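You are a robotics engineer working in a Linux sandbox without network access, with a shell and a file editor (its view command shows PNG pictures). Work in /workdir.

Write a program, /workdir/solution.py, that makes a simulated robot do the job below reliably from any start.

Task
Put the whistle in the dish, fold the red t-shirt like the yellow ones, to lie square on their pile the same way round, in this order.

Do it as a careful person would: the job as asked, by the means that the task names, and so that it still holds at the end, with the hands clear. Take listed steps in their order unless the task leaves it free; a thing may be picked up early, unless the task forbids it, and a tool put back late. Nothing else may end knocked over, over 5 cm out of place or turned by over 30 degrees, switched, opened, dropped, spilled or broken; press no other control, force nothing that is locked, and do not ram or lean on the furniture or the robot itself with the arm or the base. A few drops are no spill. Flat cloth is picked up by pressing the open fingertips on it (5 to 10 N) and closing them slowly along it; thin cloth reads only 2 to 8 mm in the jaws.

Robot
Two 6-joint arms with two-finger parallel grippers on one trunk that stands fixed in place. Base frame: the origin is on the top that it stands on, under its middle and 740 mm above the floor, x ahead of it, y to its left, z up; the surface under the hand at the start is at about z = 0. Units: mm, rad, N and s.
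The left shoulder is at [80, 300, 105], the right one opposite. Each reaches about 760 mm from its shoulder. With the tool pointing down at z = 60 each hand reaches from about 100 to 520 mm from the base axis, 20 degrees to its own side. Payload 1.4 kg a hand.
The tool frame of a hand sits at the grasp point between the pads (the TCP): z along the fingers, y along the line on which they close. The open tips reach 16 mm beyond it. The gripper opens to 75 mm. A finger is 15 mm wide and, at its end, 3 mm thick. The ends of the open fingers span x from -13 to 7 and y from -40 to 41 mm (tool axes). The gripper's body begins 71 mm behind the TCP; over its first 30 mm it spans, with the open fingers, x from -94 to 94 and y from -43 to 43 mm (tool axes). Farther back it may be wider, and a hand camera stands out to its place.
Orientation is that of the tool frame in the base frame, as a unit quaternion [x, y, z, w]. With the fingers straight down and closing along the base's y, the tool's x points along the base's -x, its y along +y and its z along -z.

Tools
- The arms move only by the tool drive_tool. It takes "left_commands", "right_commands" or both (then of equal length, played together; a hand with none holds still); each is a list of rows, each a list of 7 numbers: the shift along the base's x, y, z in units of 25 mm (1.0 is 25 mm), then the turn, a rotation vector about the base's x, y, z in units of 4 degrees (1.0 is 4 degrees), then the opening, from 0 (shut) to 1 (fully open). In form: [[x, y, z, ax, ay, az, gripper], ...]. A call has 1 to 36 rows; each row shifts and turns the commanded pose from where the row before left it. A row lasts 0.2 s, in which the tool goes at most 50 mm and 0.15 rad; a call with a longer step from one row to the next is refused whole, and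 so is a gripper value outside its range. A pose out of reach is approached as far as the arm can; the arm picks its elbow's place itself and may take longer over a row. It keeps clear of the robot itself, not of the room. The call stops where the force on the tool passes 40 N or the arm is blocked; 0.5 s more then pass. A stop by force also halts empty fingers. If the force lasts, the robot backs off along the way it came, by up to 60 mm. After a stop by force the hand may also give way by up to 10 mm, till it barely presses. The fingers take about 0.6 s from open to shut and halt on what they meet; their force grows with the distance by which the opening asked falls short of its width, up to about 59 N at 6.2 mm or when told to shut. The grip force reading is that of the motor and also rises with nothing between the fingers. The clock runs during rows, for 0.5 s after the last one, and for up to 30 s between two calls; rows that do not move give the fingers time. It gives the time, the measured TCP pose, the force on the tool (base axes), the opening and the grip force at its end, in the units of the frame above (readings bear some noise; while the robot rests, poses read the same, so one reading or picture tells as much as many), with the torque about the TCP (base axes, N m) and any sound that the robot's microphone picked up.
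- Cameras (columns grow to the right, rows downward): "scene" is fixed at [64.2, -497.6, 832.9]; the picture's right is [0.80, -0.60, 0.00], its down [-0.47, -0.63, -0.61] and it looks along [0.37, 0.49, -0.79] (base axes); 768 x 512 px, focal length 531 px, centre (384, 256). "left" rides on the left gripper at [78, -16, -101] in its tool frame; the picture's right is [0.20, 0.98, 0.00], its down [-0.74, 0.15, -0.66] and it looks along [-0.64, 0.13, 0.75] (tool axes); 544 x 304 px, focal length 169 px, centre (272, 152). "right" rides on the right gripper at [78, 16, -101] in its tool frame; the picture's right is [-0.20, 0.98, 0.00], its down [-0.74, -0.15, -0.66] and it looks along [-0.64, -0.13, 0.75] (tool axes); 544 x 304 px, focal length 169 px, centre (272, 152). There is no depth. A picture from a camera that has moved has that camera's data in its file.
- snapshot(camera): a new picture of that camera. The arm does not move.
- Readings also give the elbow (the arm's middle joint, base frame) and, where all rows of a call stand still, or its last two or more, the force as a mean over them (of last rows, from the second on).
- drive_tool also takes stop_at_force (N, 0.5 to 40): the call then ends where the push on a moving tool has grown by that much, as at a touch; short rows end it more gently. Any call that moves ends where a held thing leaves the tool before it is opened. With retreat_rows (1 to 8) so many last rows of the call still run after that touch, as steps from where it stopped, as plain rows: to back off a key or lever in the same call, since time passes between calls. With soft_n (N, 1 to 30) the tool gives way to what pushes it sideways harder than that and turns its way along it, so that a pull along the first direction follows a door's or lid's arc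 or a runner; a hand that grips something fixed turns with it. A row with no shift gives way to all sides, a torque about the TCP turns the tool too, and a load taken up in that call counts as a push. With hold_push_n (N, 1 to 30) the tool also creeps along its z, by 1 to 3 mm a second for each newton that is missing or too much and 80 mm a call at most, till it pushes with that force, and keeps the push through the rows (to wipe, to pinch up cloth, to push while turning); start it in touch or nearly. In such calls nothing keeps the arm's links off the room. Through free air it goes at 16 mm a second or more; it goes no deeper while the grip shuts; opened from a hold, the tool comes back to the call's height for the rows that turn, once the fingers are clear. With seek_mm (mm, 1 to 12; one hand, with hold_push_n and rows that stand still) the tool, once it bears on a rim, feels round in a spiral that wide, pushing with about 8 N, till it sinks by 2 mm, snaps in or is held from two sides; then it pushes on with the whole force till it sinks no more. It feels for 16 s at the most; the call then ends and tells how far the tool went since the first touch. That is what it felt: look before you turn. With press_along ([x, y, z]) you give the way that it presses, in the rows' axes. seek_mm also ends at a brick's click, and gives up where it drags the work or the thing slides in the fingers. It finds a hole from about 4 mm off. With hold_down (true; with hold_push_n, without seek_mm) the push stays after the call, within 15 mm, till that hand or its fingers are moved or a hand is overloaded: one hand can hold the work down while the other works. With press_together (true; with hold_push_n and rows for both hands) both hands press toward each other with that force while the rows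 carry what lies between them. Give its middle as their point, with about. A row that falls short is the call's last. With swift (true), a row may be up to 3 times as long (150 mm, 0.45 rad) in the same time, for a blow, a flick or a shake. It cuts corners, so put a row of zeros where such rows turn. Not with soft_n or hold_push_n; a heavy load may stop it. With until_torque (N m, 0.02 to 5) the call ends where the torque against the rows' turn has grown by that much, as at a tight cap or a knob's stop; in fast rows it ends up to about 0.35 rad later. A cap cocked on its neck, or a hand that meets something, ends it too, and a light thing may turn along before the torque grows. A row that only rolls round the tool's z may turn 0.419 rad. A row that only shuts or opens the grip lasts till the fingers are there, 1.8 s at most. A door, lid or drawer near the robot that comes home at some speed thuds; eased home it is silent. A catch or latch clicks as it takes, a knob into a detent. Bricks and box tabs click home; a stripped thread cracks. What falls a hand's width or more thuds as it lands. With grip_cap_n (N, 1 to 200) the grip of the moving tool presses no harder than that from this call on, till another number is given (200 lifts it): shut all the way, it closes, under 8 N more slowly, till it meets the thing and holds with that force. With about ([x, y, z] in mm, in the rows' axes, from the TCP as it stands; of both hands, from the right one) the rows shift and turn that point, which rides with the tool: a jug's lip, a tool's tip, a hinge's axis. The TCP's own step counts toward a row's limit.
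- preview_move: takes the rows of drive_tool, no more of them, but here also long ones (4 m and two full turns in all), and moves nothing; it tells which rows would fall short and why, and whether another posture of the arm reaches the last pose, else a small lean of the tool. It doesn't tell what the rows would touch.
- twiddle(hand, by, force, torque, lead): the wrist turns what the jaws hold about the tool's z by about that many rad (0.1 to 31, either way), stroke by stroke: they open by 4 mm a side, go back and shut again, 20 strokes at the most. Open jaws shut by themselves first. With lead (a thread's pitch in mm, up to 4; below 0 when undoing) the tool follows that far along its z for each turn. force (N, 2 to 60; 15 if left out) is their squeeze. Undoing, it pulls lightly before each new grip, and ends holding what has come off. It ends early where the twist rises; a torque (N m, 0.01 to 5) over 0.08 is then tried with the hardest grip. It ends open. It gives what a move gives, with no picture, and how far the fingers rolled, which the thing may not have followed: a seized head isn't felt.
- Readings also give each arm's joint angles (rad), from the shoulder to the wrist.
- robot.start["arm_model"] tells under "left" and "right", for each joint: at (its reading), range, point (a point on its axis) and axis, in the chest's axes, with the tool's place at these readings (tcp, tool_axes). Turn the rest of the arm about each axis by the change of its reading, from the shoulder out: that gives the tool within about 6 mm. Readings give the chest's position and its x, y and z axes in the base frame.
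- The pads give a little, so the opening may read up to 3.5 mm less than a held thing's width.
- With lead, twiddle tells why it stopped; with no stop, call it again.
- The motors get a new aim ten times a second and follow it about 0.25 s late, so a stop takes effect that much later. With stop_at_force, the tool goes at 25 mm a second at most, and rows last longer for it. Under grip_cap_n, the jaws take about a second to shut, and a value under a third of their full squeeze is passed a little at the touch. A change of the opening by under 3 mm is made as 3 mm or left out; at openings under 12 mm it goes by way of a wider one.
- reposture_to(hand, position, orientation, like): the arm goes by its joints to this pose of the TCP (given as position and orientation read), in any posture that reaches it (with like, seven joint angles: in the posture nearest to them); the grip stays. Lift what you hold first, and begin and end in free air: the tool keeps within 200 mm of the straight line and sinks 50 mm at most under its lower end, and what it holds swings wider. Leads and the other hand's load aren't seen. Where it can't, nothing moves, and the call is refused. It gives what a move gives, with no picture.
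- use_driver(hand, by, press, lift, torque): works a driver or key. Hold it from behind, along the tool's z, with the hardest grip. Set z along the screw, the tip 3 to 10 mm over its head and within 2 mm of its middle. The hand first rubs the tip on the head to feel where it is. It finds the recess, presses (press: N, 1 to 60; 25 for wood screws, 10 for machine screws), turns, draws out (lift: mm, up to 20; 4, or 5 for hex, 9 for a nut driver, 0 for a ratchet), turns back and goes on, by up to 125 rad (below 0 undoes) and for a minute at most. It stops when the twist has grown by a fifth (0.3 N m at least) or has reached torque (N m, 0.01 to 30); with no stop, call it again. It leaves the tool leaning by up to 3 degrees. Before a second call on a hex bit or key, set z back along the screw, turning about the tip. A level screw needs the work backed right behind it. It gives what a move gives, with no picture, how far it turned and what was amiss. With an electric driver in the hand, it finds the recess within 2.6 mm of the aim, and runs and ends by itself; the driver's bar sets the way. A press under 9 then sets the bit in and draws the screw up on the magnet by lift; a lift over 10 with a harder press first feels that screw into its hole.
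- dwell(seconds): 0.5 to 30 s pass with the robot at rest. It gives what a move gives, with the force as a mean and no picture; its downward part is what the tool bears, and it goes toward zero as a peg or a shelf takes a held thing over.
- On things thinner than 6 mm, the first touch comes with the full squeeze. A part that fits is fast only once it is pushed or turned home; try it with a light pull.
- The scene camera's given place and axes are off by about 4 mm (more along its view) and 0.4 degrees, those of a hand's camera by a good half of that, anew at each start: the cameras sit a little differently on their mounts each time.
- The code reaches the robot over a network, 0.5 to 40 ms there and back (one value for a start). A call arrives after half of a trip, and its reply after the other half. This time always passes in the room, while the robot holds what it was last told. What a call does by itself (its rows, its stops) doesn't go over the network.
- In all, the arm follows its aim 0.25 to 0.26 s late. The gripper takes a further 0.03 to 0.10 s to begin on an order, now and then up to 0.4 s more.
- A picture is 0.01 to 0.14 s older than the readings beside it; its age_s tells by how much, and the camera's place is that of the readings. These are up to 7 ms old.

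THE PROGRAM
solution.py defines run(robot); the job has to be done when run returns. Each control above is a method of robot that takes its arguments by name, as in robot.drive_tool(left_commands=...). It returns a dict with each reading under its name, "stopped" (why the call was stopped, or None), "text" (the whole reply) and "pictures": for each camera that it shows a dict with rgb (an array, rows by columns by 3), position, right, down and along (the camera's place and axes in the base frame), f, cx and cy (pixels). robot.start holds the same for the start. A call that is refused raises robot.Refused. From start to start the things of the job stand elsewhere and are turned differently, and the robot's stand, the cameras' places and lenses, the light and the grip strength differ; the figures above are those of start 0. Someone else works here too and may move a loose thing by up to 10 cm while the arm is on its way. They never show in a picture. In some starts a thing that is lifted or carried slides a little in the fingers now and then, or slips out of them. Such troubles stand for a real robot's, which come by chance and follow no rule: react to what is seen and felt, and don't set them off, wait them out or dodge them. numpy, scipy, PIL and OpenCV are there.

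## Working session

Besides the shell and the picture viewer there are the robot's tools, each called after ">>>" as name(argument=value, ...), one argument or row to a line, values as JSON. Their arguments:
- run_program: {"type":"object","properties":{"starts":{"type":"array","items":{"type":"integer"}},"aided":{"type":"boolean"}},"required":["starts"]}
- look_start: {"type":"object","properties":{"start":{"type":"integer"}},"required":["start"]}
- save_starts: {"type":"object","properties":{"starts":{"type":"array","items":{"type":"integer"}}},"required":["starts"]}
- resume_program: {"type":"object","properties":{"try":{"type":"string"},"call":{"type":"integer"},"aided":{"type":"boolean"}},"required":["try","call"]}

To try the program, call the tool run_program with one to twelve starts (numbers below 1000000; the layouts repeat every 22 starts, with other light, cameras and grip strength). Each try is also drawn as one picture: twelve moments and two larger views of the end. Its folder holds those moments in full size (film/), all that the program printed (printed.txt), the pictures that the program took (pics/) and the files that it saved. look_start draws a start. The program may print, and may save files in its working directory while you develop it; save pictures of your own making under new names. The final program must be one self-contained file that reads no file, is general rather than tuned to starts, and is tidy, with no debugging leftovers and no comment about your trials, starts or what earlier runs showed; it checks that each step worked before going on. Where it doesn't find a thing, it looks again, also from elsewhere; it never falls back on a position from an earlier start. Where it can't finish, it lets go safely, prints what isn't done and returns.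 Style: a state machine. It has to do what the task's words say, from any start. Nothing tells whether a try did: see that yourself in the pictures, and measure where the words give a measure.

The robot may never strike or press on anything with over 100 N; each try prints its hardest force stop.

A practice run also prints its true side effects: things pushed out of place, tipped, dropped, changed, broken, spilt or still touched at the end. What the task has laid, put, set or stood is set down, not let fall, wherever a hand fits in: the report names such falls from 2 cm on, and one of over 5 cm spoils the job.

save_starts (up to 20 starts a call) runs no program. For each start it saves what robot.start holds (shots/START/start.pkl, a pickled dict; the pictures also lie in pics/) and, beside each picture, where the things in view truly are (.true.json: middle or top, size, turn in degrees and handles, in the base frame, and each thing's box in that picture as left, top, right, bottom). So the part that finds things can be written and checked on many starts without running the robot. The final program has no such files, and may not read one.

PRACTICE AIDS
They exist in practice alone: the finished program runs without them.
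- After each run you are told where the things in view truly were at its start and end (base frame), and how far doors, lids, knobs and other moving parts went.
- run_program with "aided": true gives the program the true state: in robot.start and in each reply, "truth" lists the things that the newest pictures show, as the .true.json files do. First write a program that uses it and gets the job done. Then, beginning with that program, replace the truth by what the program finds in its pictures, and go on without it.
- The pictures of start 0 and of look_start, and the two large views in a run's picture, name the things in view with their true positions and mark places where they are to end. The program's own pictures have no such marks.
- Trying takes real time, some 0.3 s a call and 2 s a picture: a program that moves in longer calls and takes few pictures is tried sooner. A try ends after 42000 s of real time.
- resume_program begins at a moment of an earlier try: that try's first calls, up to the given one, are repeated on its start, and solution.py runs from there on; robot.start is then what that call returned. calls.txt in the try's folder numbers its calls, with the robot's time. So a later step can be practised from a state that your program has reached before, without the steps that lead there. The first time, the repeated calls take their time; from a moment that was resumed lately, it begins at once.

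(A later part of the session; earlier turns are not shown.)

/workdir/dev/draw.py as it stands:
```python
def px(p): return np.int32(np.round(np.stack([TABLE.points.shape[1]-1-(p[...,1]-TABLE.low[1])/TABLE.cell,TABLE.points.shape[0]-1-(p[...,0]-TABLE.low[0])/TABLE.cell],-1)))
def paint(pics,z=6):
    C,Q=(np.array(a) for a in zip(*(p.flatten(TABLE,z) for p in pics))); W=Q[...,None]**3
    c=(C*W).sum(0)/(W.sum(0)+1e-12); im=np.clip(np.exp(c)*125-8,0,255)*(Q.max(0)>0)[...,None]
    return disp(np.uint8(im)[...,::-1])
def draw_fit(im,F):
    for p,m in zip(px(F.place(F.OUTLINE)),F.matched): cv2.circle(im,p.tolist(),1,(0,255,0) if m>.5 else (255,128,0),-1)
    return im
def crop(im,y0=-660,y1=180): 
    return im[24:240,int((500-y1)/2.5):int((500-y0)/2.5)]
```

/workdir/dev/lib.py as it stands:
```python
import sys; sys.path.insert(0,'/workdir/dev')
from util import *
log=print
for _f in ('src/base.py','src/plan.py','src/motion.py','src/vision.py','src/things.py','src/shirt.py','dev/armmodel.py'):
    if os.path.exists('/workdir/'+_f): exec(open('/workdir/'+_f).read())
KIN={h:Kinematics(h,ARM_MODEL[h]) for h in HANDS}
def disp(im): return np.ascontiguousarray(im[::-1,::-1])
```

```bash
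cd /workdir && sed -n 312,378p src/job.py; cat dev/trace.py
```

```text
    def lay_ends(self, lay, length):
        """Where the hands come down."""
        y = min(self.left_limit() - 30, -25 if lay.flap else np.inf)
        x = 60 + np.sqrt(max(120 ** 2 - (y - length + 300) ** 2, (88 if lay.flap else 68) ** 2))
        return pair(vec(x - 0.25 * lay.flap, y, 14 + 0.3 * lay.flap), vec(x, y - length, 14))

    def lay_tops(self, lay, ends, x):
        """Where the hands hold the shirt so that it hangs free and straight."""
        return {h: vec(x, p[1], lay.drop + 52 + 0.54 * lay.flap * (h == "left")) for h, p in ends.items()}

    def plan_grasps(self, spots, *later):
        self.plan.errors.update({h: self.eyes.error(h, s.point) for h, s in spots.items()})
        return self.plan.grasps({h: s._replace(point=self.reading(h, s.point)) for h, s in spots.items()}, *later)

    def plan_lift(self, lay):
        span = lay.spots["left"].point - lay.spots["right"].point
        swing = wrap(np.pi / 2 - bearing(span))
        ends = self.lay_ends(lay, lay.length)
        slack = max(lay.length - norm(span), 0) / 2
        tops = {h: self.lay_tops(lay, ends, 422)[h] + vec(0, sign * slack, 15) for h, sign in pair(-1, 1).items()}
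        grasps, cost = self.plan_grasps(lay.spots, tops, swing)
        stops = self.plan.track({h: g.pose for h, g in grasps.items()}, [
            self.stop({h: at_height(lay.spots[h].point * (1 - s) + tops[h] * s, 14 + (tops[h][2] - 14) * rise) for h in HANDS},
                      {h: grasps[h].azimuth + swing * s for h in HANDS})
            for s, rise in ((0.02, 0.1), (0.15, 0.35), (0.35, 0.6), (0.55, 0.8), (0.8, 0.95), (1, 1))])
        return grasps, stops, {h: grasps[h].azimuth + swing for h in HANDS}, cost + self.plan.risk(stops)

    def can_lay(self, lay):
        if any(spot.point[0] > self.front - 20 or self.pile.holds(spot.point, 50) for spot in lay.spots.values()):
            return False
        try:
            cost = self.plan_lift(lay)[-1]
        except Stuck:
            cost = np.inf
        log("option", lay.name, [s.point.round()[:2] for s in lay.spots.values()], round(cost, 2))
        return cost < 3.5

    def grasp(self, grasps, height=60):
        """Hover, correct the aim by the hands' cameras, make sure that the shirt still lies there, and take it."""
        aimed = {h: self.eyes.error(h, at_height(g.pose.position, 0)) for h, g in grasps.items()}
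        self.arms.hover({h: g.pose for h, g in grasps.items()}, height)
        for hand, grasp in grasps.items():
            view = View([self.eyes.picture(hand)], 6)
            near = view.seen & (norm(TABLE.points - grasp.pose.position) < 130) & (np.abs(self.cloth.depth) > 22)
            wrong = near & (view.red != self.cloth.mask) & ~TABLE.grown(self.cloth.print, 15)
            error, twist = self.eyes.misreading(hand, self.arms.pose(hand).position)
            shift = (aimed[hand] - error) * vec(1, 1, 0)
            log("  aim", hand, shift.round(), np.degrees(twist).round(), "wrong", round(wrong.sum() / max(near.sum(), 1), 2), near.sum())
            if wrong.sum() > 0.25 * near.sum() > 50 and not self.failures:
                raise Stuck("the shirt has moved")
            grasps[hand] = self.plan.corrected(hand, grasp, shift, -twist)
        self.arms.take(grasps)

    def lift(self, stops, pace):
        self.arms.play(self.arms.path(stops[0], by_joints=True), slack=80)
        self.arms.settle(stops[0])
        self.arms.move(*stops[1:], pace=pace, by_joints=True)
        self.arms.check_hold(stops[0])

    def span(self):
        left, right = (self.arms.pose(h).tip for h in HANDS)
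        return norm(left + self.eyes.error("left", left) - right - self.eyes.error("right", right))

    def stretch(self, length):
        """Part the hands until the cloth is taut or this long. Returns how far apart they can be."""
        arms = self.arms

# ---- development only: logs every call and saves the readings with each picture
import time as _time, builtins as _b, json as _json, pickle as _pickle
_LOG=[]
def log(*a):
    if not _LOG: _LOG.append(open('log.txt','w'))
    _b.print(*map(_fmt,a),file=_LOG[0],flush=True)
def _fmt(v):
    if isinstance(v,Block): return f"<{v.centre[0]:.0f},{v.centre[1]:.0f} {np.degrees(v.yaw):.0f}d {2*v.half[0]:.0f}x{2*v.half[1]:.0f}>"
    if isinstance(v,dict): return '{'+' '.join(f'{k}:{_fmt(x)}' for k,x in v.items())+'}'
    if isinstance(v,(list,tuple,np.ndarray)): return '['+','.join(_fmt(x) for x in v)+']'
    if isinstance(v,(float,np.floating)): return f'{v:.0f}' if abs(v)>=20 or np.isinf(v) or v==round(v) else f'{v:.2f}'
    return str(v)
class Traced:
    def __init__(self,robot):
        self.r=robot; self.start=dict(robot.start); self.Refused=robot.Refused; self.w0=_time.time(); self.n=0; self.shots=0
        if 'left_position' not in self.start: self.start.update(robot.dwell(seconds=0.5))
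        self.start.setdefault('arm_model',ARM_MODEL); self.last=self.start; self.truth=self.start.get('truth')
    def __getattr__(self,name):
        def call(**k):
            r=getattr(self.r,name)(**k); self.n+=1
            if r.get('truth'): self.truth=r['truth']
            if name=='preview_move':
                if 'short' in r['text']: log('   preview:',r['text'].replace('\n',' / ')[:200])
            elif name=='snapshot':
                self.shots+=1
                _json.dump({k_:v for k_,v in self.last.items() if k_ not in ('pictures','text','arm_model','truth')}|{'truth':self.truth,'camera':k['camera']},open(f'state_{self.shots:03d}.json','w'))
                s=self.shirt()
                log(f"[{self.n}] snap {self.shots} {k['camera']}",{a:s[a] for a in ('own_corners','neck','lies_open','top_z') if a in s} if s and k['camera']=='scene' else '')
            else:
                self.last=r; hs=[h for h in HANDS if h+'_commands' in k] or HANDS
                extra=[l[:160] for l in r['text'].split('\n') if not l.startswith(('left_','right_','time','chest')) and 'joints allow' not in l]
                log(f"[{self.n}] w{_time.time()-self.w0:.0f} t{r['time']}",*[f"| {h[0]} {np.round(r[h+'_position']).astype(int).tolist()} F{np.round(r[h+'_force']).astype(int).tolist()} w{r[h+'_gripper_width']} g{r[h+'_grip_force']:.0f}" for h in hs],r['stopped'] or '',*extra)
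            return r
        return call
    def shirt(self):
        for t in self.truth or []:
            if t['name']=='red t-shirt': return t
MAX_STATES=250; MAX_ACTIONS=70; LAST_RETRY=48; LATE=6500; HALF=56; SKEW=0.17; SPREAD=3; RING=6; DEPTH=32; PART=1.03
def variant(job):
    global HALF
    HALF=60
    return f'VARIANT HALF={HALF}'
def peek(job):
    log('PEEK',job.robot.shots+1)
    n=job.robot.shots+1; P={c:job.robot.snapshot(camera=c)['pictures'][c] for c in ('scene',)+HANDS}
    for p in P.values(): p['rgb']=cv2.imencode('.jpg',np.uint8(p['rgb']),[1,97])[1]
    _pickle.dump(dict(pics=P,pile=tuple(job.pile),neutral=job.eyes.neutral,readings={k:v for k,v in job.arms.readings.items() if k.startswith(HANDS)}),open(f'peek_{n:03d}.pkl','wb'))
def late(job,stacked): return _time.time()-job.robot.w0>LATE-2000*stacked
def keep(job,pictures):
    job.kept=getattr(job,'kept',0)+1
    _pickle.dump(dict(pics=[{**vars(p),'rgb':np.uint8(p.rgb)} for p in pictures],truth=job.robot.truth,pile=tuple(job.pile),history=list(job.history)),open(f'over_{job.kept:02d}.pkl','wb'))
    return pictures
def dump(job,pictures,z=6,choosy=3):
    C,Q=(np.array(a) for a in zip(*(p.flatten(TABLE,z) for p in pictures))); W=(Q/(Q.max(0)+1e-9))[...,None]**choosy
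    c=(C*W).sum(0)/(W.sum(0)+1e-12); im=np.uint8(np.clip(np.exp(c)*125-8,0,255)*(Q.max(0)>0)[...,None])
    job.dumps=getattr(job,'dumps',0)+1; f=job.fit; s=job.robot.shirt()
    _pickle.dump(dict(im=im,colours=np.float16(c),quality=np.float16(Q.max(0)),history=list(job.history),failures=job.failures,truth=job.robot.truth,call=job.robot.n,
        outline=f.place(f.shape.outline),matched=f.matched,score=f.score,shape=f.shape.name,pile=tuple(job.pile),dish=tuple(job.dish),front=job.front,errors=job.eyes.errors,grain=np.float16(job.eyes.grain),weight=job.eyes.weight>0),open(f'look_{job.dumps:02d}.pkl','wb'))
    log('LOOK',job.dumps,'call',job.robot.n,job.history[-1:],f'{f.shape.name} {f.score:.2f} area {job.cloth.area:.0f} print {job.cloth.print.sum()*6.25:.0f} hidden {job.cloth.hidden:.2f} trust',[p.trust for p in pictures])

def poses(stops):
    for st in stops: log('     ',*[f"{h[0]} {_fmt(p.tip.round())} z{_fmt(p.axes[:,2].round(1))} y{_fmt(p.axes[:,1].round(1))}" for h,p in st.items()])
def where():
    import traceback,sys
    tb=sys.exc_info()[2]; names=[f.name for f in traceback.extract_tb(tb)][2:]
    while tb.tb_next: tb=tb.tb_next
    v=tb.tb_frame.f_locals
    return '@'+'>'.join(n for n in names if n[0]!='<')+(f" {v['hand']} {_fmt(np.reshape(v['positions'],(-1,3))[0])} {_fmt(v['axes'][0].T.round(1))}" if 'positions' in v else '')
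```

```bash
cd /workdir && python3 dev/over.py 056 2>&1 | cut -c1-300; cat dev/over.py; cat dev/late.py
```

```text
056/210.02 edges [ 9. -6. -1.  7.] size [235. 191.] box [215. 177.] out [ 9. 11.  4. 11.] yaw -2 fill 0.85 print [31.  2.] flaw 0.90
056/212.02 edges [ 19. -17.  15.  20.] size [235. 221.] box [221. 212.] out [5. 9. 4. 5.] yaw -2 fill 0.87 print [39. -3.] flaw 1.44
056/213.02 edges [21. 18. -5. 12.] size [264. 202.] box [242. 187.] out [13.  9.  8.  7.] yaw -3 fill 0.78 print [40. 12.] flaw 1.56
056/214.02 edges [ 32. -18.  11.  16.] size [240. 214.] box [231. 197.] out [ 3.  6. 12.  6.] yaw 3 fill 0.87 print [ 43. -25.] flaw 1.40
056/214.04 edges [20. -8.  5.  5.] size [238. 197.] box [219. 183.] out [ 4. 15.  6.  8.] yaw 1 fill 0.85 print [37.  2.] flaw 1.01
056/215.03 edges [-12.  19.  13.  28.] size [241. 225.] box [224. 209.] out [ 5. 13. 11.  5.] yaw 6 fill 0.83 print [ 29. -20.] flaw 1.59
056/215.05 edges [ 6. 14.  5.  6.] size [245. 198.] box [235. 182.] out [4. 7. 8. 9.] yaw -2 fill 0.86 print [ 37. -14.] flaw 0.85
056/216.02 edges [ 1. 18. 35. 30.] size [246. 253.] box [227. 244.] out [11.  8.  4.  5.] yaw -1 fill 0.80 print [ 34. -15.] flaw 2.82
056/217.02 edges [12. -3. 14.  8.] size [238. 210.] box [231. 189.] out [ 2.  5. 11. 10.] yaw -1 fill 0.84 print [35. -1.] flaw 0.94
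056/218.02 edges [16.  4. 11. 21.] size [240. 214.] box [228. 181.] out [ 5.  7. 27.  6.] yaw 10 fill 0.79 print [ 37. -23.] flaw 2.06
056/218.04 edges [20.  7. -9.  8.] size [252. 188.] box [236. 180.] out [ 3. 14.  6.  2.] yaw 4 fill 0.87 print [ 38. -12.] flaw 1.06
056/219.02 edges [21.  4. 16.  8.] size [252. 213.] box [231. 191.] out [ 7. 15. 12. 10.] yaw 0 fill 0.80 print [44. -7.] flaw 1.16
056/223.02 edges [-12.  26.   7.  32.] size [244. 228.] box [234. 211.] out [1. 8. 9. 8.] yaw 1 fill 0.81 print [39.  1.] flaw 1.73
056/229.02 edges [-13.  28.  23.  31.] size [247. 240.] box [224. 229.] out [14. 10.  7.  5.] yaw 7 fill 0.81 print [ 47. -33.] flaw 2.27
"""over.py RUN[,RUN] [starts]: the looks from over the pile that show the red shirt, with measures"""
exec(open('/workdir/dev/lib.py').read()); exec(open('/workdir/dev/draw.py').read())
def pic(v):
    p=Picture.__new__(Picture); p.__dict__.update(v); p.rgb=np.float32(p.rgb); return p
ims=[]; S=float(os.environ.get('SC',1.3))
for d in [d for r in sys.argv[1].split(',') for d in sorted(glob.glob(f'/workdir/runs/{r}_start*'))]:
    if sys.argv[2:] and d.split('start')[-1] not in sys.argv[2:]: continue
    for f in sorted(glob.glob(d+'/over_*.pkl')):
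        D=pickle.load(open(f,'rb'))
        if D['history'][-1]!='stack': continue
        P=[pic(v) for v in D['pics']]; pile=Block(*D['pile']); V=View(P,60,40)
        try: c=Cloth(V)
        except Stuck: continue
        box=c.box(pile.yaw); L=pile.local(c.points); B=box.local(c.points); name=d.split('/')[-1].replace('_start','/')+'.'+f[-6:-4]
        print(name,'edges',(np.r_[L[:,0].max()-114,-L[:,0].min()-114,L[:,1].max()-94,-L[:,1].min()-94]).round(),'size',np.ptp(B[:,:2],axis=0).round(),'box',(2*box.half).round(),'out',np.r_[B[:,0].max()-box.half[0],-B[:,0].min()-box.half[0],B[:,1].max()-box.half[1],-B[:,1].min()-box.half[1]].round(),
              'yaw %.0f'%np.degrees(box.yaw-pile.yaw),'fill %.2f'%(c.area/np.ptp(B[:,:2],axis=0).prod()),'print',box.local(TABLE.points[c.print]).mean(0)[:2].round() if c.print.any() else None, ('flaw %.2f'%c.flaw(pile)) if hasattr(c,'flaw') else '')
        g=Grid((-160,-150),(160,150),1/S); g.points=pile.centre+g.points@turn(-pile.yaw*UP)
        C,Q=(np.array(a) for a in zip(*(p.flatten(g,60) for p in P))); W=(Q/(Q.max(0)+1e-9))[...,None]**40
        im=np.ascontiguousarray(np.uint8(np.clip(np.exp((C*W).sum(0)/(W.sum(0)+1e-12))*140-8,0,255))[::-1,::-1,::-1])
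        def px(p): q=pile.local(p); return np.int32(np.stack([(150-q[...,1])*S,(160-q[...,0])*S],-1))
        for m,col in ((0,(0,255,0)),(25,(255,255,0))): cv2.polylines(im,[px(pile._replace(half=FOLDED_HALF+m).corners())],True,col,1)
        cv2.putText(im,name,(3,14),0,.5,(0,255,255),1); ims.append(im)
montage(ims,int(os.environ.get('COLS',4)),'/workdir/dev/m0.png')
"""late.py RUN 'regex' [starts]: crops round the cloth for looks whose last step matches"""
exec(open('/workdir/dev/lib.py').read()); exec(open('/workdir/dev/draw.py').read())
import re
ims=[]; R=int(os.environ.get('R',64)); sc=float(os.environ.get('SC',2)); RY=int(os.environ.get('RY',R))
for d in sorted(sum((glob.glob(f'/workdir/runs/{r}_start*') for r in sys.argv[1].split(',')),[])):
    if sys.argv[3:] and d.split('start')[-1] not in sys.argv[3:]: continue
    prev=None
    for f in sorted(glob.glob(d+'/look_*.pkl')):
        L=pickle.load(open(f,'rb')); last=(L['history'] or [''])[-1]
        same=prev==L['history']; prev=L['history']
        if (same and not os.environ.get('ALL')) or not re.search(sys.argv[2],last): continue
        c=np.float32(L['colours']); rg=c[...,0]-c[...,1]; gb=c[...,1]-c[...,2]; red=(rg-gb>.35)&(rg>.45)&(L['quality']>0)
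        m=blobs(TABLE.closed(TABLE.opened(red,3),15))[0]; P=TABLE.points[m]; ctr=(P.min(0)+P.max(0))/2
        im=disp(L['im'][...,::-1]); u,v=px(ctr)
        im=np.pad(im,((200,200),(200,200),(0,0)))[v+200-R:v+200+R,u+200-RY:u+200+RY]
        im=cv2.resize(im,None,fx=sc,fy=sc,interpolation=cv2.INTER_CUBIC)
        for t in L['truth'] or []:
            if t['name']=='red t-shirt' and not os.environ.get('NOT'):
                for k,p in enumerate(t['own_corners']+[t['neck']]): cv2.putText(im,'HHSSN'[k],np.int32((px(np.array(p))-(u-RY,v-R))*sc+(-3,3)).tolist(),0,.35,(255,255,255),1)
        cv2.putText(im,f"{d.split('/')[-1][:3]}/{d.split('start')[-1]}.{int(f[-6:-4])} {last}",(3,13),0,.45,(0,255,255),1); ims.append(im)
montage(ims,int(os.environ.get('COLS',5)),'/workdir/dev/m0.png')
```

View /workdir/dev/m0.png

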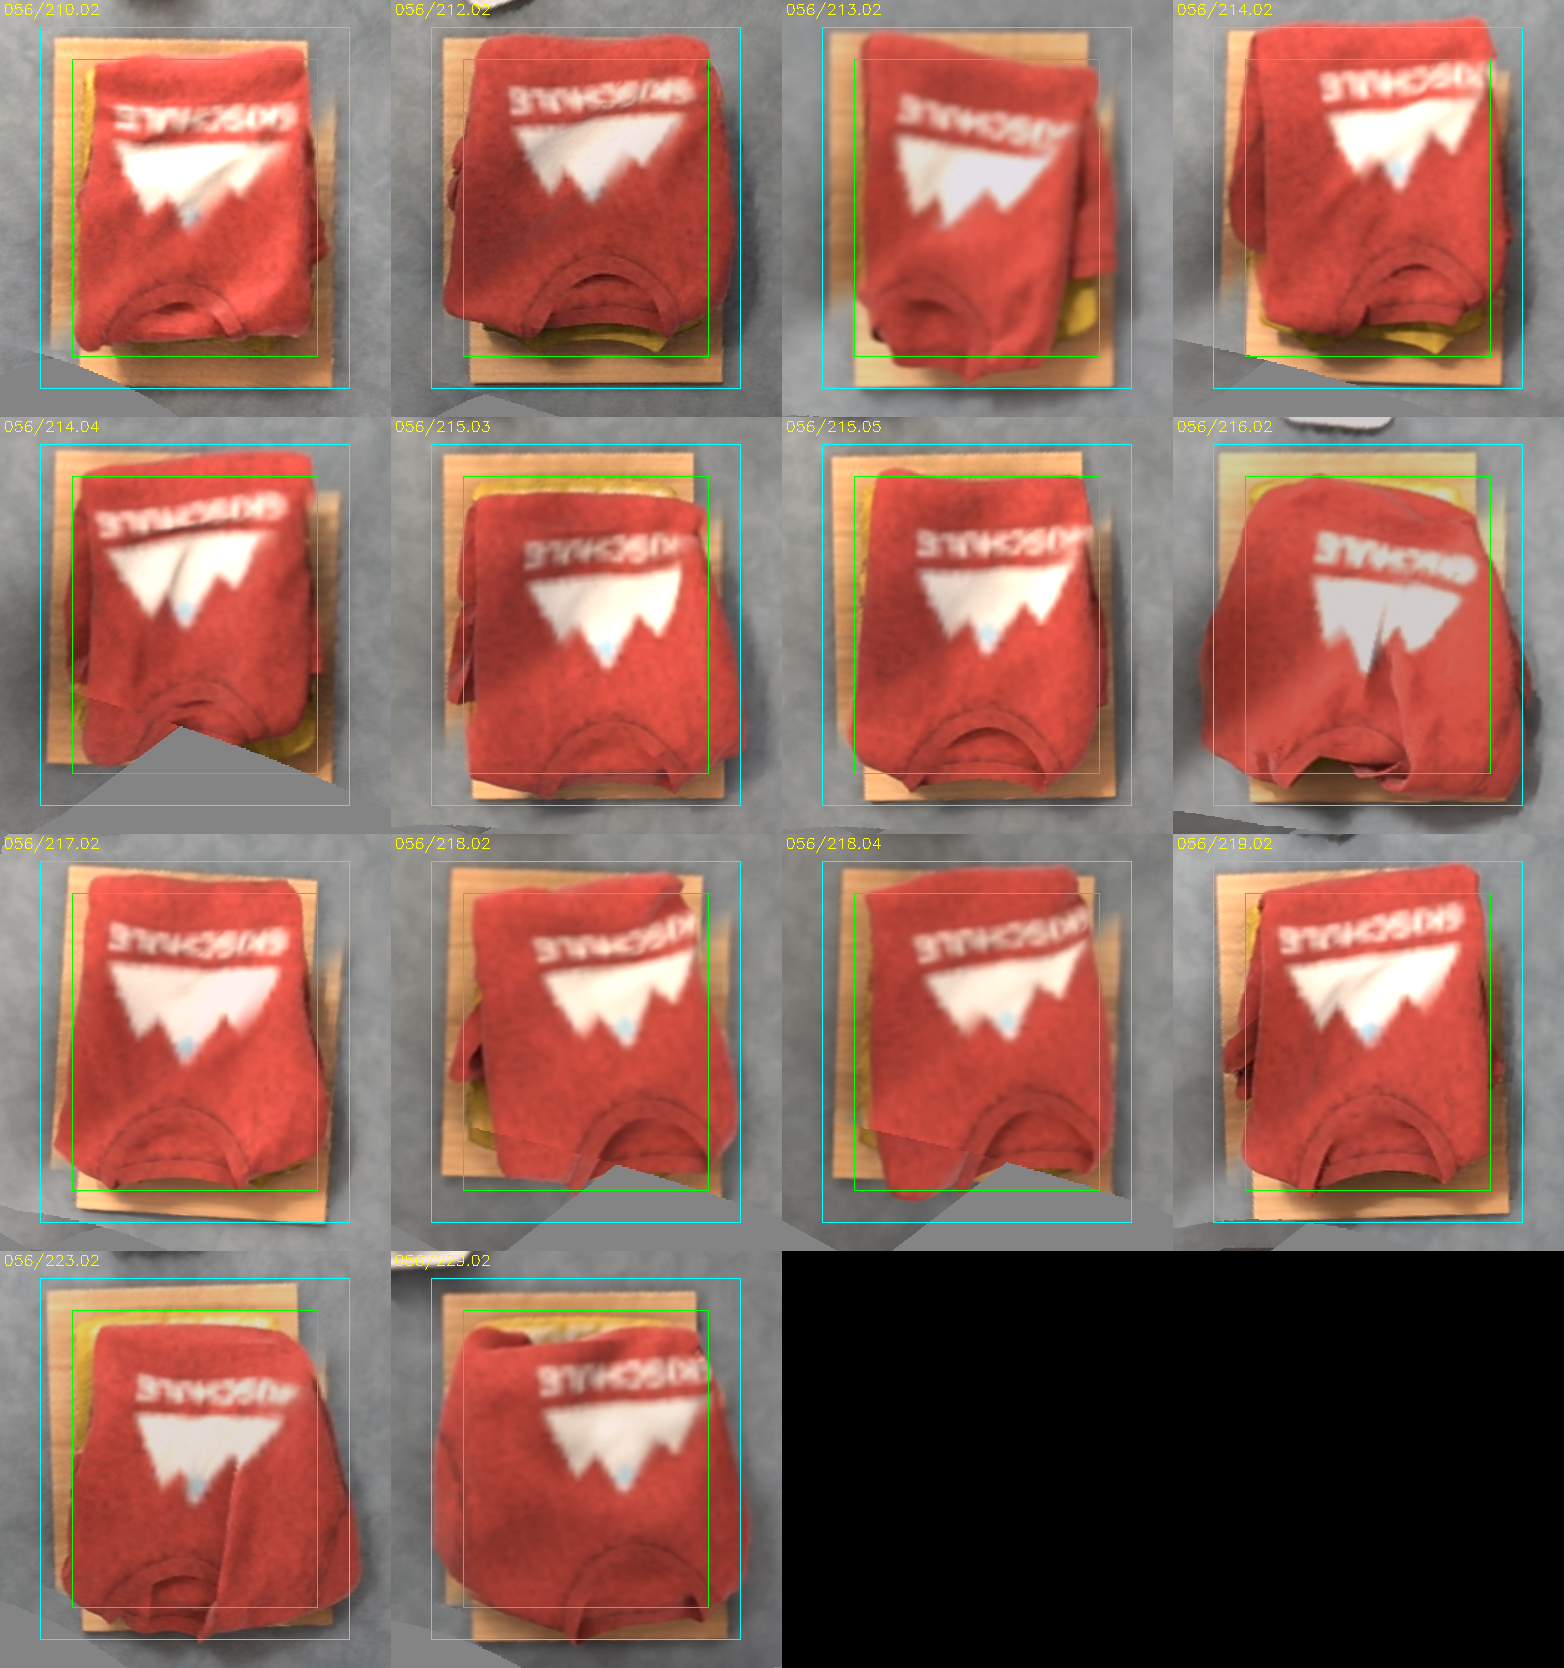

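```bash
cd /workdir && NOT=1 RY=96 R=52 SC=2.0 COLS=4 python3 dev/late.py 056 'second|half'; cat dev/hang.py dev/halfs.py dev/peeks.py
```

```text
"""hang.py RUN [starts]: hands and true cloth points at the peeks of the stack, in the pile's frame (first: in the packet's)"""
import sys,glob,json,re,numpy as np,pickle
from scipy.spatial.transform import Rotation as R
def f(p): return '%4.0f %4.0f %4.0f'%tuple(p)
for d in sorted(glob.glob(f'/workdir/runs/{sys.argv[1]}_start*')):
    if sys.argv[2:] and d.split('start')[-1] not in sys.argv[2:]: continue
    txt=open(d+'/log.txt').read()
    if 'STATE stack' not in txt: continue
    print(d[-12:])
    Y=[t for fn in sorted(glob.glob(d+'/state_*.json'))[:12] for t in json.load(open(fn))['truth'] or [] if 'yellow' in t['name'] and t['centre'][2]>30][0]
    for part in txt.split('STATE stack')[1:int(__import__('os').environ.get('N',1))+1]:
      part=part.split('STATE')[0]
      for j,n in enumerate(re.findall(r'PEEK (\d+)',part)):
        st=json.load(open(f'{d}/state_{int(n):03d}.json')); s=[t for t in st['truth'] if t['name']=='red t-shirt']
        tips=[np.array(st[h+'_position'])+16*R.from_quat(st[h+'_orientation']).as_matrix()[:,2] for h in ('left','right')]
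        if not s: continue
        s=s[0]; o=np.array(Y['centre'])*(1,1,0); a=np.radians(Y['yaw']-90)
        if j==0: o=(tips[0]+tips[1])/2*(1,1,0); v=tips[0]-tips[1]; a=np.arctan2(v[1],v[0])-np.pi/2
        M=R.from_rotvec([0,0,a]).as_matrix(); L=lambda p:f((np.array(p)-o)@M)
        H=sorted(s['own_corners'][:2],key=lambda p:-((np.array(p)-o)@M)[1])
        print(' ',j,'l',L(tips[0]),'r',L(tips[1]),'| N',L(s['neck']),'| Hl',L(H[0]),'Hr',L(H[1]),'| S',L(s['own_corners'][2]),',',L(s['own_corners'][3]),'| c',L(s['centre']),'top',s['top_z'])
"""halfs.py RUN [starts]: hem corners and hands in the half fold"""
import sys,glob,json,re,numpy as np
from scipy.spatial.transform import Rotation as R
def f(p): return '%4.0f %4.0f %3.0f'%tuple(p)
for d in sorted(glob.glob(f'/workdir/runs/{sys.argv[1]}_start*')):
    if sys.argv[2:] and d.split('start')[-1] not in sys.argv[2:]: continue
    txt=open(d+'/log.txt').read()
    if 'STATE fold_in_half' not in txt: continue
    pre,part=txt.split('STATE fold_in_half')[:2]
    n0=re.findall(r'snap (\d+) scene',pre)[-1]; p=part.split('STATE')
    n1=re.findall(r'snap (\d+) scene',p[1])[:1]
    print(d[-3:],re.findall(r'squared (<.*?>)',pre)[-1],re.findall(r'\nturn (.*?\})',p[0]))
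    for j,n in enumerate([n0]+re.findall(r'PEEK (\d+)',p[0])+n1):
        st=json.load(open(f'{d}/state_{int(n):03d}.json')); s=[t for t in st['truth'] if t['name']=='red t-shirt'][0]
        tips=[np.array(st[h+'_position'])+16*R.from_quat(st[h+'_orientation']).as_matrix()[:,2] for h in ('left','right')]
        H=sorted(s['own_corners'][:2],key=lambda p:-p[0])
        hands='l %s w%.1f r %s w%.1f sep %3.0f'%(f(tips[0]),st['left_gripper_width'],f(tips[1]),st['right_gripper_width'],np.linalg.norm(tips[0]-tips[1])) if tips[0][2]<250 else ''
        print('  ',j,'Hl',f(H[0]),'Hr',f(H[1]),'gap %3.0f'%(H[0][0]-H[1][0]),'N',f(s['neck']),hands or [c[:2] for c in s['corners']])
"""peeks.py RUN state which cams [starts]: crops of the peeks (which: 0,1,2; cams: s,l,r)"""
exec(open('/workdir/dev/lib.py').read()); exec(open('/workdir/dev/draw.py').read())
import re
S=int(os.environ.get('SIZE',400)); MM=float(os.environ.get('MM',170)); ims=[]
for d in sorted(glob.glob(f'/workdir/runs/{sys.argv[1]}_start*')):
    if sys.argv[5:] and d.split('start')[-1] not in sys.argv[5:]: continue
    parts=open(d+'/log.txt').read().split('STATE '+sys.argv[2])
    if len(parts)<2: continue
    ns=re.findall(r'PEEK (\d+)',parts[int(os.environ.get('N',1))].split('STATE')[0])
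    for j in map(int,sys.argv[3].split(',')):
        if j>=len(ns): continue
        P=pickle.load(open(f'{d}/peek_{int(ns[j]):03d}.pkl','rb')); l,r=vec(*P['readings']['left_position']),vec(*P['readings']['right_position'])
        for cam in sys.argv[4].split(','):
            c=P['pics'][dict(s='scene',l='left',r='right')[cam]]; c={k:np.array(v) if isinstance(v,list) else v for k,v in c.items()}; rgb=cv2.imdecode(c['rgb'],1)[...,::-1]
            if cam=='s':
                m=(l+r)/2; m=m-UP*100 if m[2]>200 else m-(X*90 if m[1]>90 else Y*80*(sys.argv[2]=='stack')); uv,z=project(c,m); k=int(MM*c['f']/z); h,w=rgb.shape[:2]; u,v=np.clip(uv.astype(int),k,(w-k,h-k))
                im=cv2.resize(rgb[v-k:v+k,u-k:u+k],(S,S),interpolation=cv2.INTER_CUBIC)
            else: im=cv2.resize(np.pad(rgb[:,52:492],((68,68),(0,0),(0,0))),(S,S),interpolation=cv2.INTER_CUBIC)
            cv2.putText(im,f"{d[-3:]} {j}{cam}",(3,14),0,.5,(0,255,255),1); ims.append(im)
montage(ims,int(os.environ.get('COLS',4)),'/workdir/dev/m0.png')
```

View /workdir/dev/m0.png

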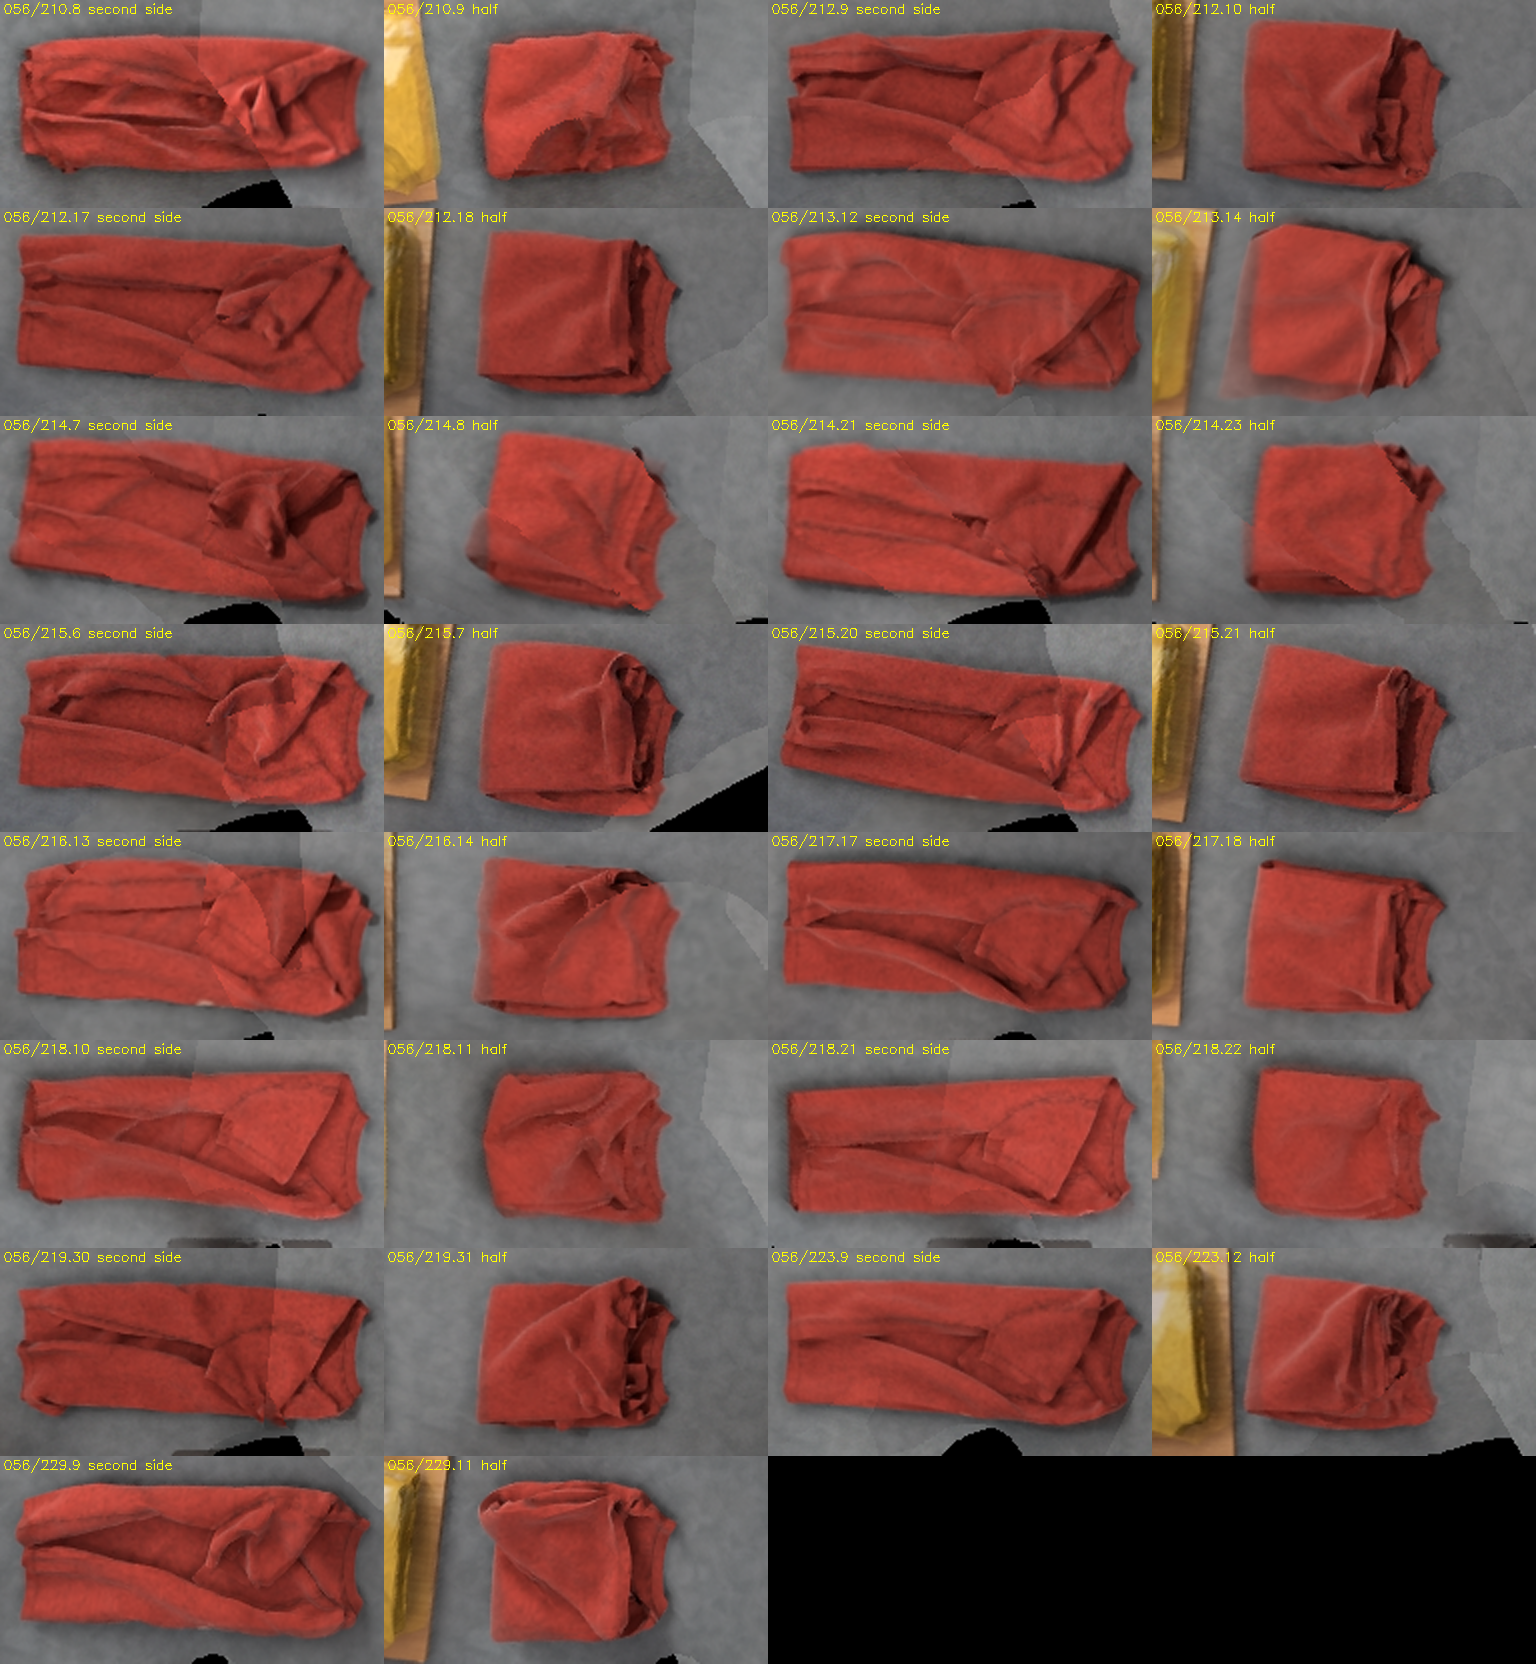

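```bash
cd /workdir && python3 dev/hang.py 056; SIZE=380 MM=150 COLS=4 python3 dev/peeks.py 056 stack 1,2 s
```

```text
056_start210
  0 l    0   59   11 r    0  -59   18 | N  196   41    2 | Hl  148   95   39 Hr  158   -6   10 | S  124  -25    9 ,   66   69    9 | c   74   11   14 top 63.0
  1 l  -81   48  295 r  -93  -72  309 | N  -93   34   94 | Hl  -33   77  154 Hr  -68  -61  135 | S  -81  -54  165 ,  -87   55  195 | c  -81   -6  223 top 327.0
  2 l   81   61   73 r   91  -54   75 | N  -92   22   51 | Hl  -22   69   64 Hr  -50  -66   51 | S  -37  -54   62 ,  -40   46   70 | c   15    0   67 top 94.0
056_start212
  0 l    0   59   12 r   -0  -59   15 | N  196   26    3 | Hl  144   64   11 Hr  154   23    6 | S  109   -7   20 ,   57   51    5 | c   72   11   11 top 37.0
  1 l  -84   54  312 r  -89  -63  312 | N  -87    3   95 | Hl  -33   90  163 Hr  -77  -38  127 | S  -64   -2  145 ,  -71   25  211 | c  -77   -3  222 top 327.0
  2 l   95   65   73 r   85  -51   77 | N  -97   11   56 | Hl   -7   98   56 Hr  -73  -52   55 | S  -47   -2   52 ,    0   14   69 | c   19    3   65 top 91.0
056_start213
  0 l    0   49   12 r   -0  -49   11 | N  187   33    2 | Hl  138   68   19 Hr  145  -25   16 | S   58  -73   24 ,   67   54    8 | c   60    2   12 top 43.0
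  1 l  -86   51  316 r  -86  -68  306 | N  -99   18   77 | Hl  -48   72  158 Hr  -72  -79  144 | S  -92  -90  217 ,  -84   20  164 | c  -84  -11  222 top 326.0
  2 l  100   61   74 r   87  -60   74 | N -117   52   61 | Hl  -29   60   57 Hr  -48  -80   53 | S   15  -68   62 ,  -36   24   73 | c   17    1   66 top 95.0
056_start214
  0 l    0   51   10 r   -0  -51   15 | N  182  -36    2 | Hl  152   54   23 Hr  165  -40   16 | S   80  -42   16 ,   37   15    6 | c   61  -20   12 top 46.0
  1 l  -80   58  311 r  -75  -65  299 | N  -97  -25   90 | Hl  -57   99  155 Hr  -63  -49  120 | S  -78   -4  162 ,  -87   10  229 | c  -77  -12  223 top 323.0
  2 l   92   75   72 r   83  -47   74 | N  -92  -18   57 | Hl  -32   97   39 Hr  -70  -67   51 | S  -38   12   61 ,   18   21   66 | c   19   -3   66 top 97.0
056_start215
056_start216
  0 l    0   50   10 r   -0  -50   12 | N  204    2    2 | Hl  166   79   24 Hr  180  -34   20 | S  107  -32    9 ,   70   55    5 | c   79    1   11 top 49.0
  1 l  -85   51  312 r  -89  -64  310 | N  -96   47   56 | Hl  -39   62  144 Hr  -95 -110  102 | S  -79   67  137 ,  -88  -59   64 | c  -91    3  192 top 328.0
  2 l   88   67   71 r   85  -52   74 | N  -80   44   51 | Hl  -14   48   51 Hr  -91 -107   21 | S  -70   61   59 ,  -88  -70   52 | c  -17    1   61 top 88.0
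056_start217
  0 l   -0   56   10 r   -0  -56   11 | N  181   27    2 | Hl  143   39   10 Hr  151   10    6 | S   96  -52   13 ,   49   59    5 | c   62    7   12 top 38.0
  1 l  -92   46  302 r  -82  -82  304 | N -103    8   88 | Hl  -65   54  144 Hr  -65  -53  123 | S  -68  -19  136 ,  -94   26  158 | c  -82   -9  214 top 318.0
  2 l   86   68   74 r   98  -54   77 | N -104   18   51 | Hl  -32   65   59 Hr  -59  -67   51 | S  -47  -10   53 ,  -59   20   54 | c   18    6   66 top 102.0
056_start218
  0 l   -0   63    8 r    0  -63   16 | N  184   -2    2 | Hl  152   84   20 Hr  152  -10    4 | S  108  -38   15 ,   44   33    6 | c   63    0   13 top 55.0
  1 l -102   48  294 r -102  -71  292 | N -109  -16   77 | Hl  -56   90  145 Hr  -68  -18  123 | S  -87  -24  149 , -105   20  196 | c  -96  -11  211 top 314.0
  2 l   80   79   73 r   88  -49   76 | N -103  -38   51 | Hl  -24   88   51 Hr  -56  -43   56 | S  -42  -18   57 ,   -9   14   72 | c   22   -5   65 top 98.0
056_start219
  0 l    0   52    9 r   -0  -52   10 | N  184   26    2 | Hl  157   81   20 Hr  168    6    5 | S   94  -79   23 ,   48   49    8 | c   68    1   12 top 44.0
  1 l  -82   52  297 r  -87  -66  310 | N -110    7   97 | Hl  -48   83  128 Hr  -56  -41  124 | S  -70  -50  143 ,  -99   43  203 | c  -81   -2  218 top 329.0
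  2 l   85   68   74 r   93  -56   74 | N -106   10   51 | Hl  -36   94   60 Hr  -56  -52   60 | S  -46  -47   57 ,   -7   45   68 | c   19    1   64 top 92.0
056_start223
  0 l    0   52   16 r   -0  -52    8 | N  200   -3    2 | Hl  157   27   25 Hr  167  -29    7 | S  118  -66   12 ,   68   43    5 | c   78  -11   12 top 42.0
  1 l -123   50  299 r -126  -71  302 | N -142   55   83 | Hl  -57   59  148 Hr -107  -90  101 | S -125    8  130 , -128  -63   69 | c -122   -6  198 top 323.0
  2 l   82   50   71 r   89  -77   70 | N -136   42   53 | Hl  -35   83   54 Hr  -85  -85   25 | S  -80  -11   56 , -109  -76   16 | c  -15  -12   61 top 91.0
056_start229
  0 l    0   65   20 r    0  -65   17 | N  207   -1    2 | Hl  142   76   19 Hr  164    1   14 | S   89  -15   14 ,   82   51    7 | c   88    4   13 top 53.0
  1 l -106   59  310 r -124  -64  296 | N -116   -2   82 | Hl  -53   34  165 Hr  -83  -76   91 | S  -70   79  173 ,  -98   17  188 | c  -99   -4  209 top 335.0
  2 l   95   62   71 r   76  -50   75 | N -124  -32   38 | Hl  -21   38   54 Hr  -86  -97   31 | S  -43   72   57 ,  -31    2   65 | c    2   -8   61 top 90.0
```

View /workdir/dev/m0.png

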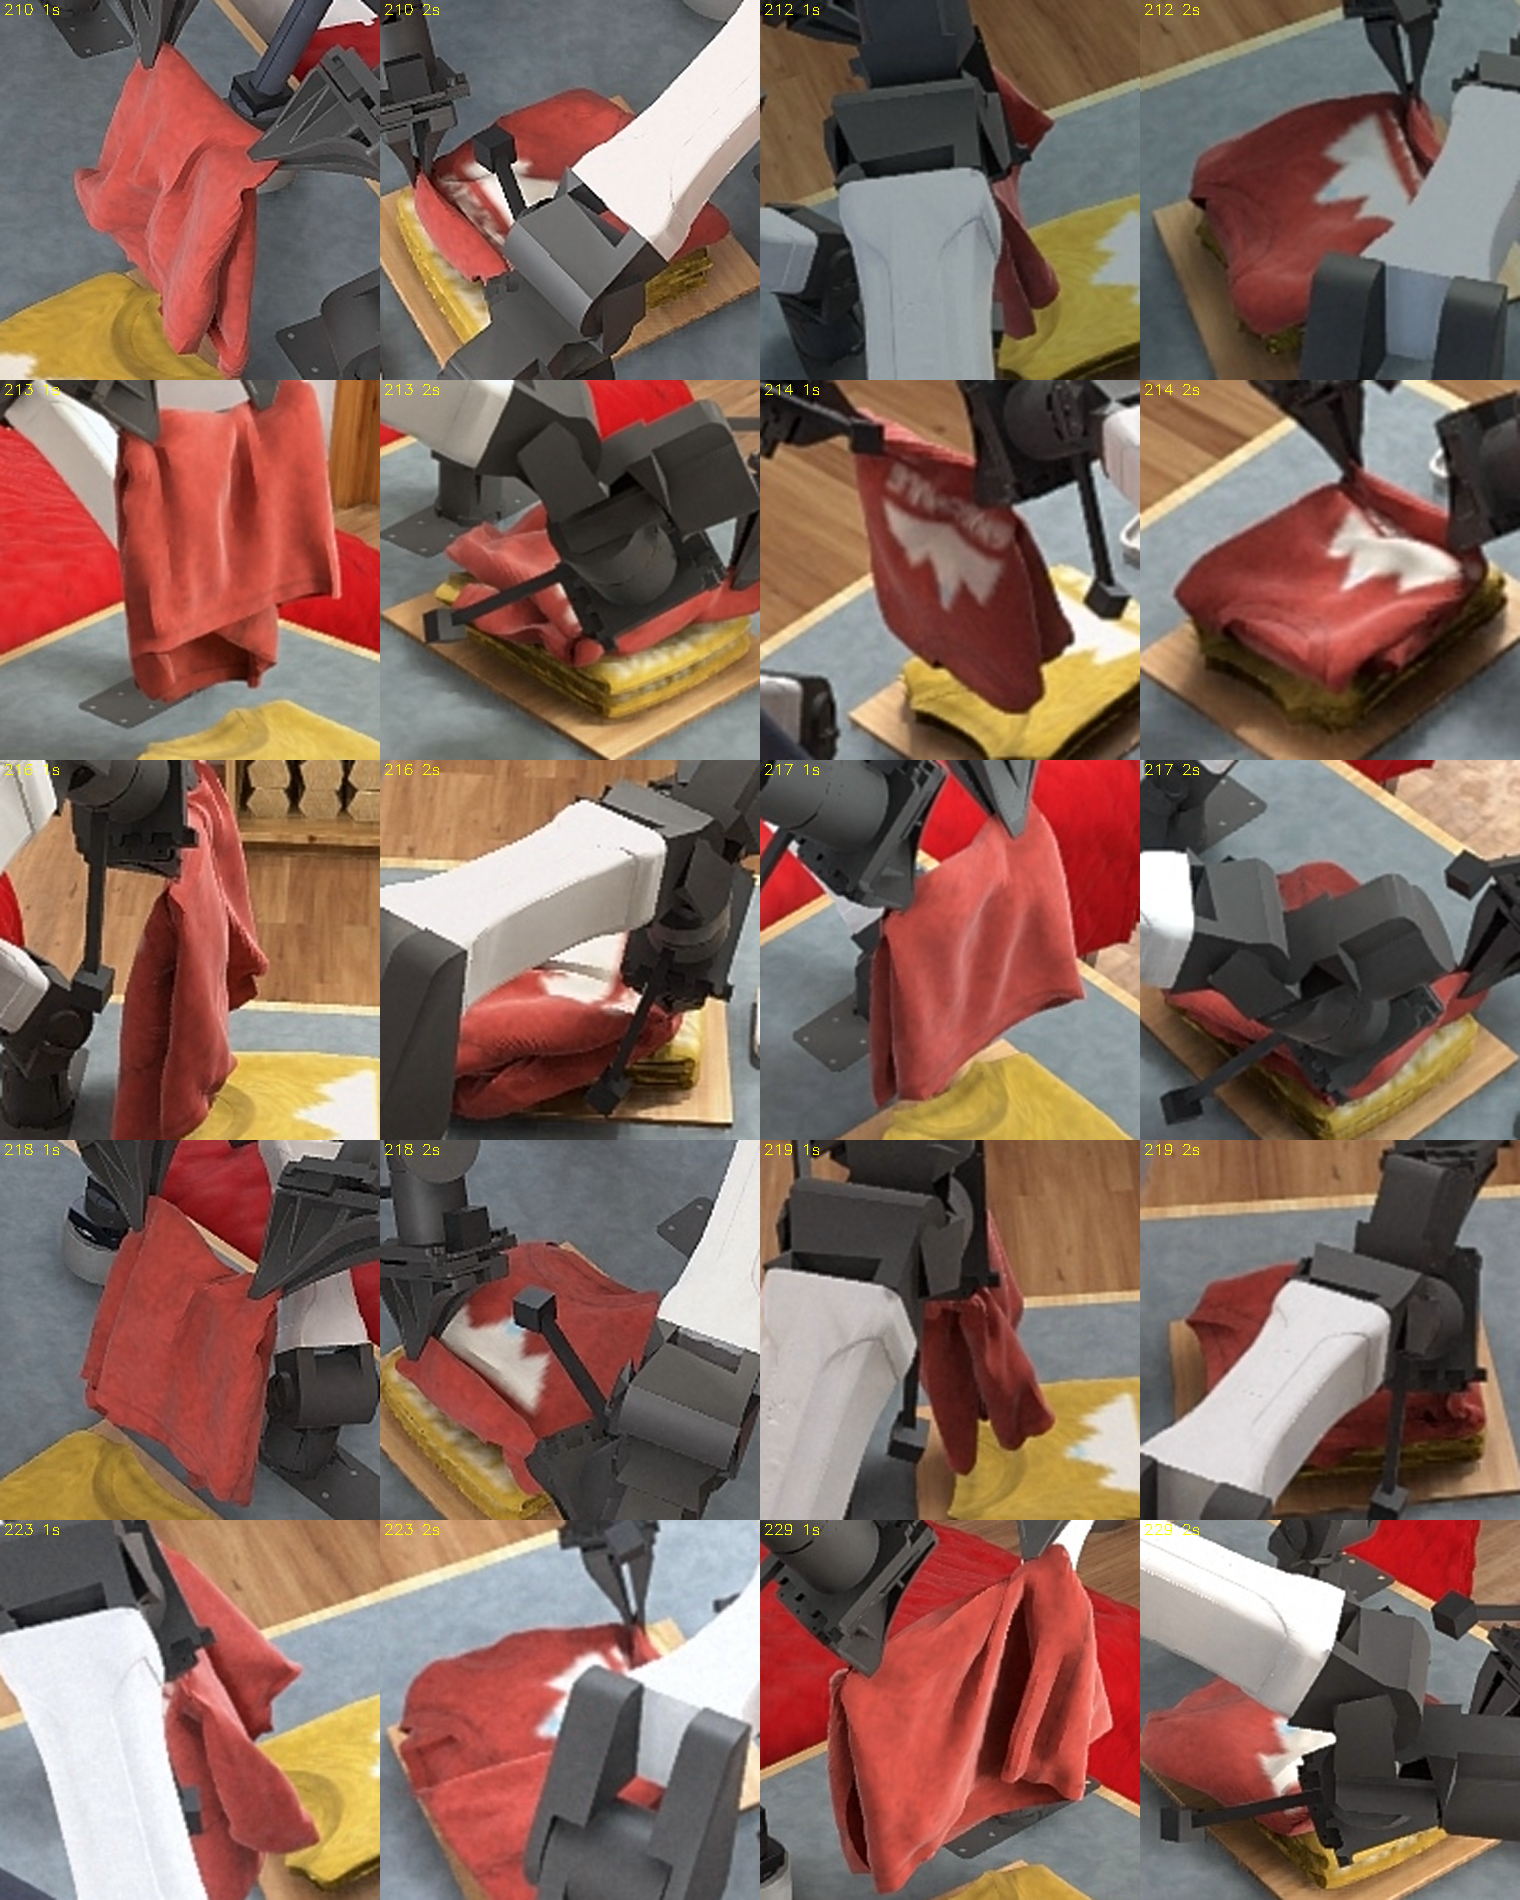

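```bash
cd /workdir && SIZE=380 MM=140 COLS=4 python3 dev/peeks.py 056 stack 0 s,r
```

```text
(no output)
```

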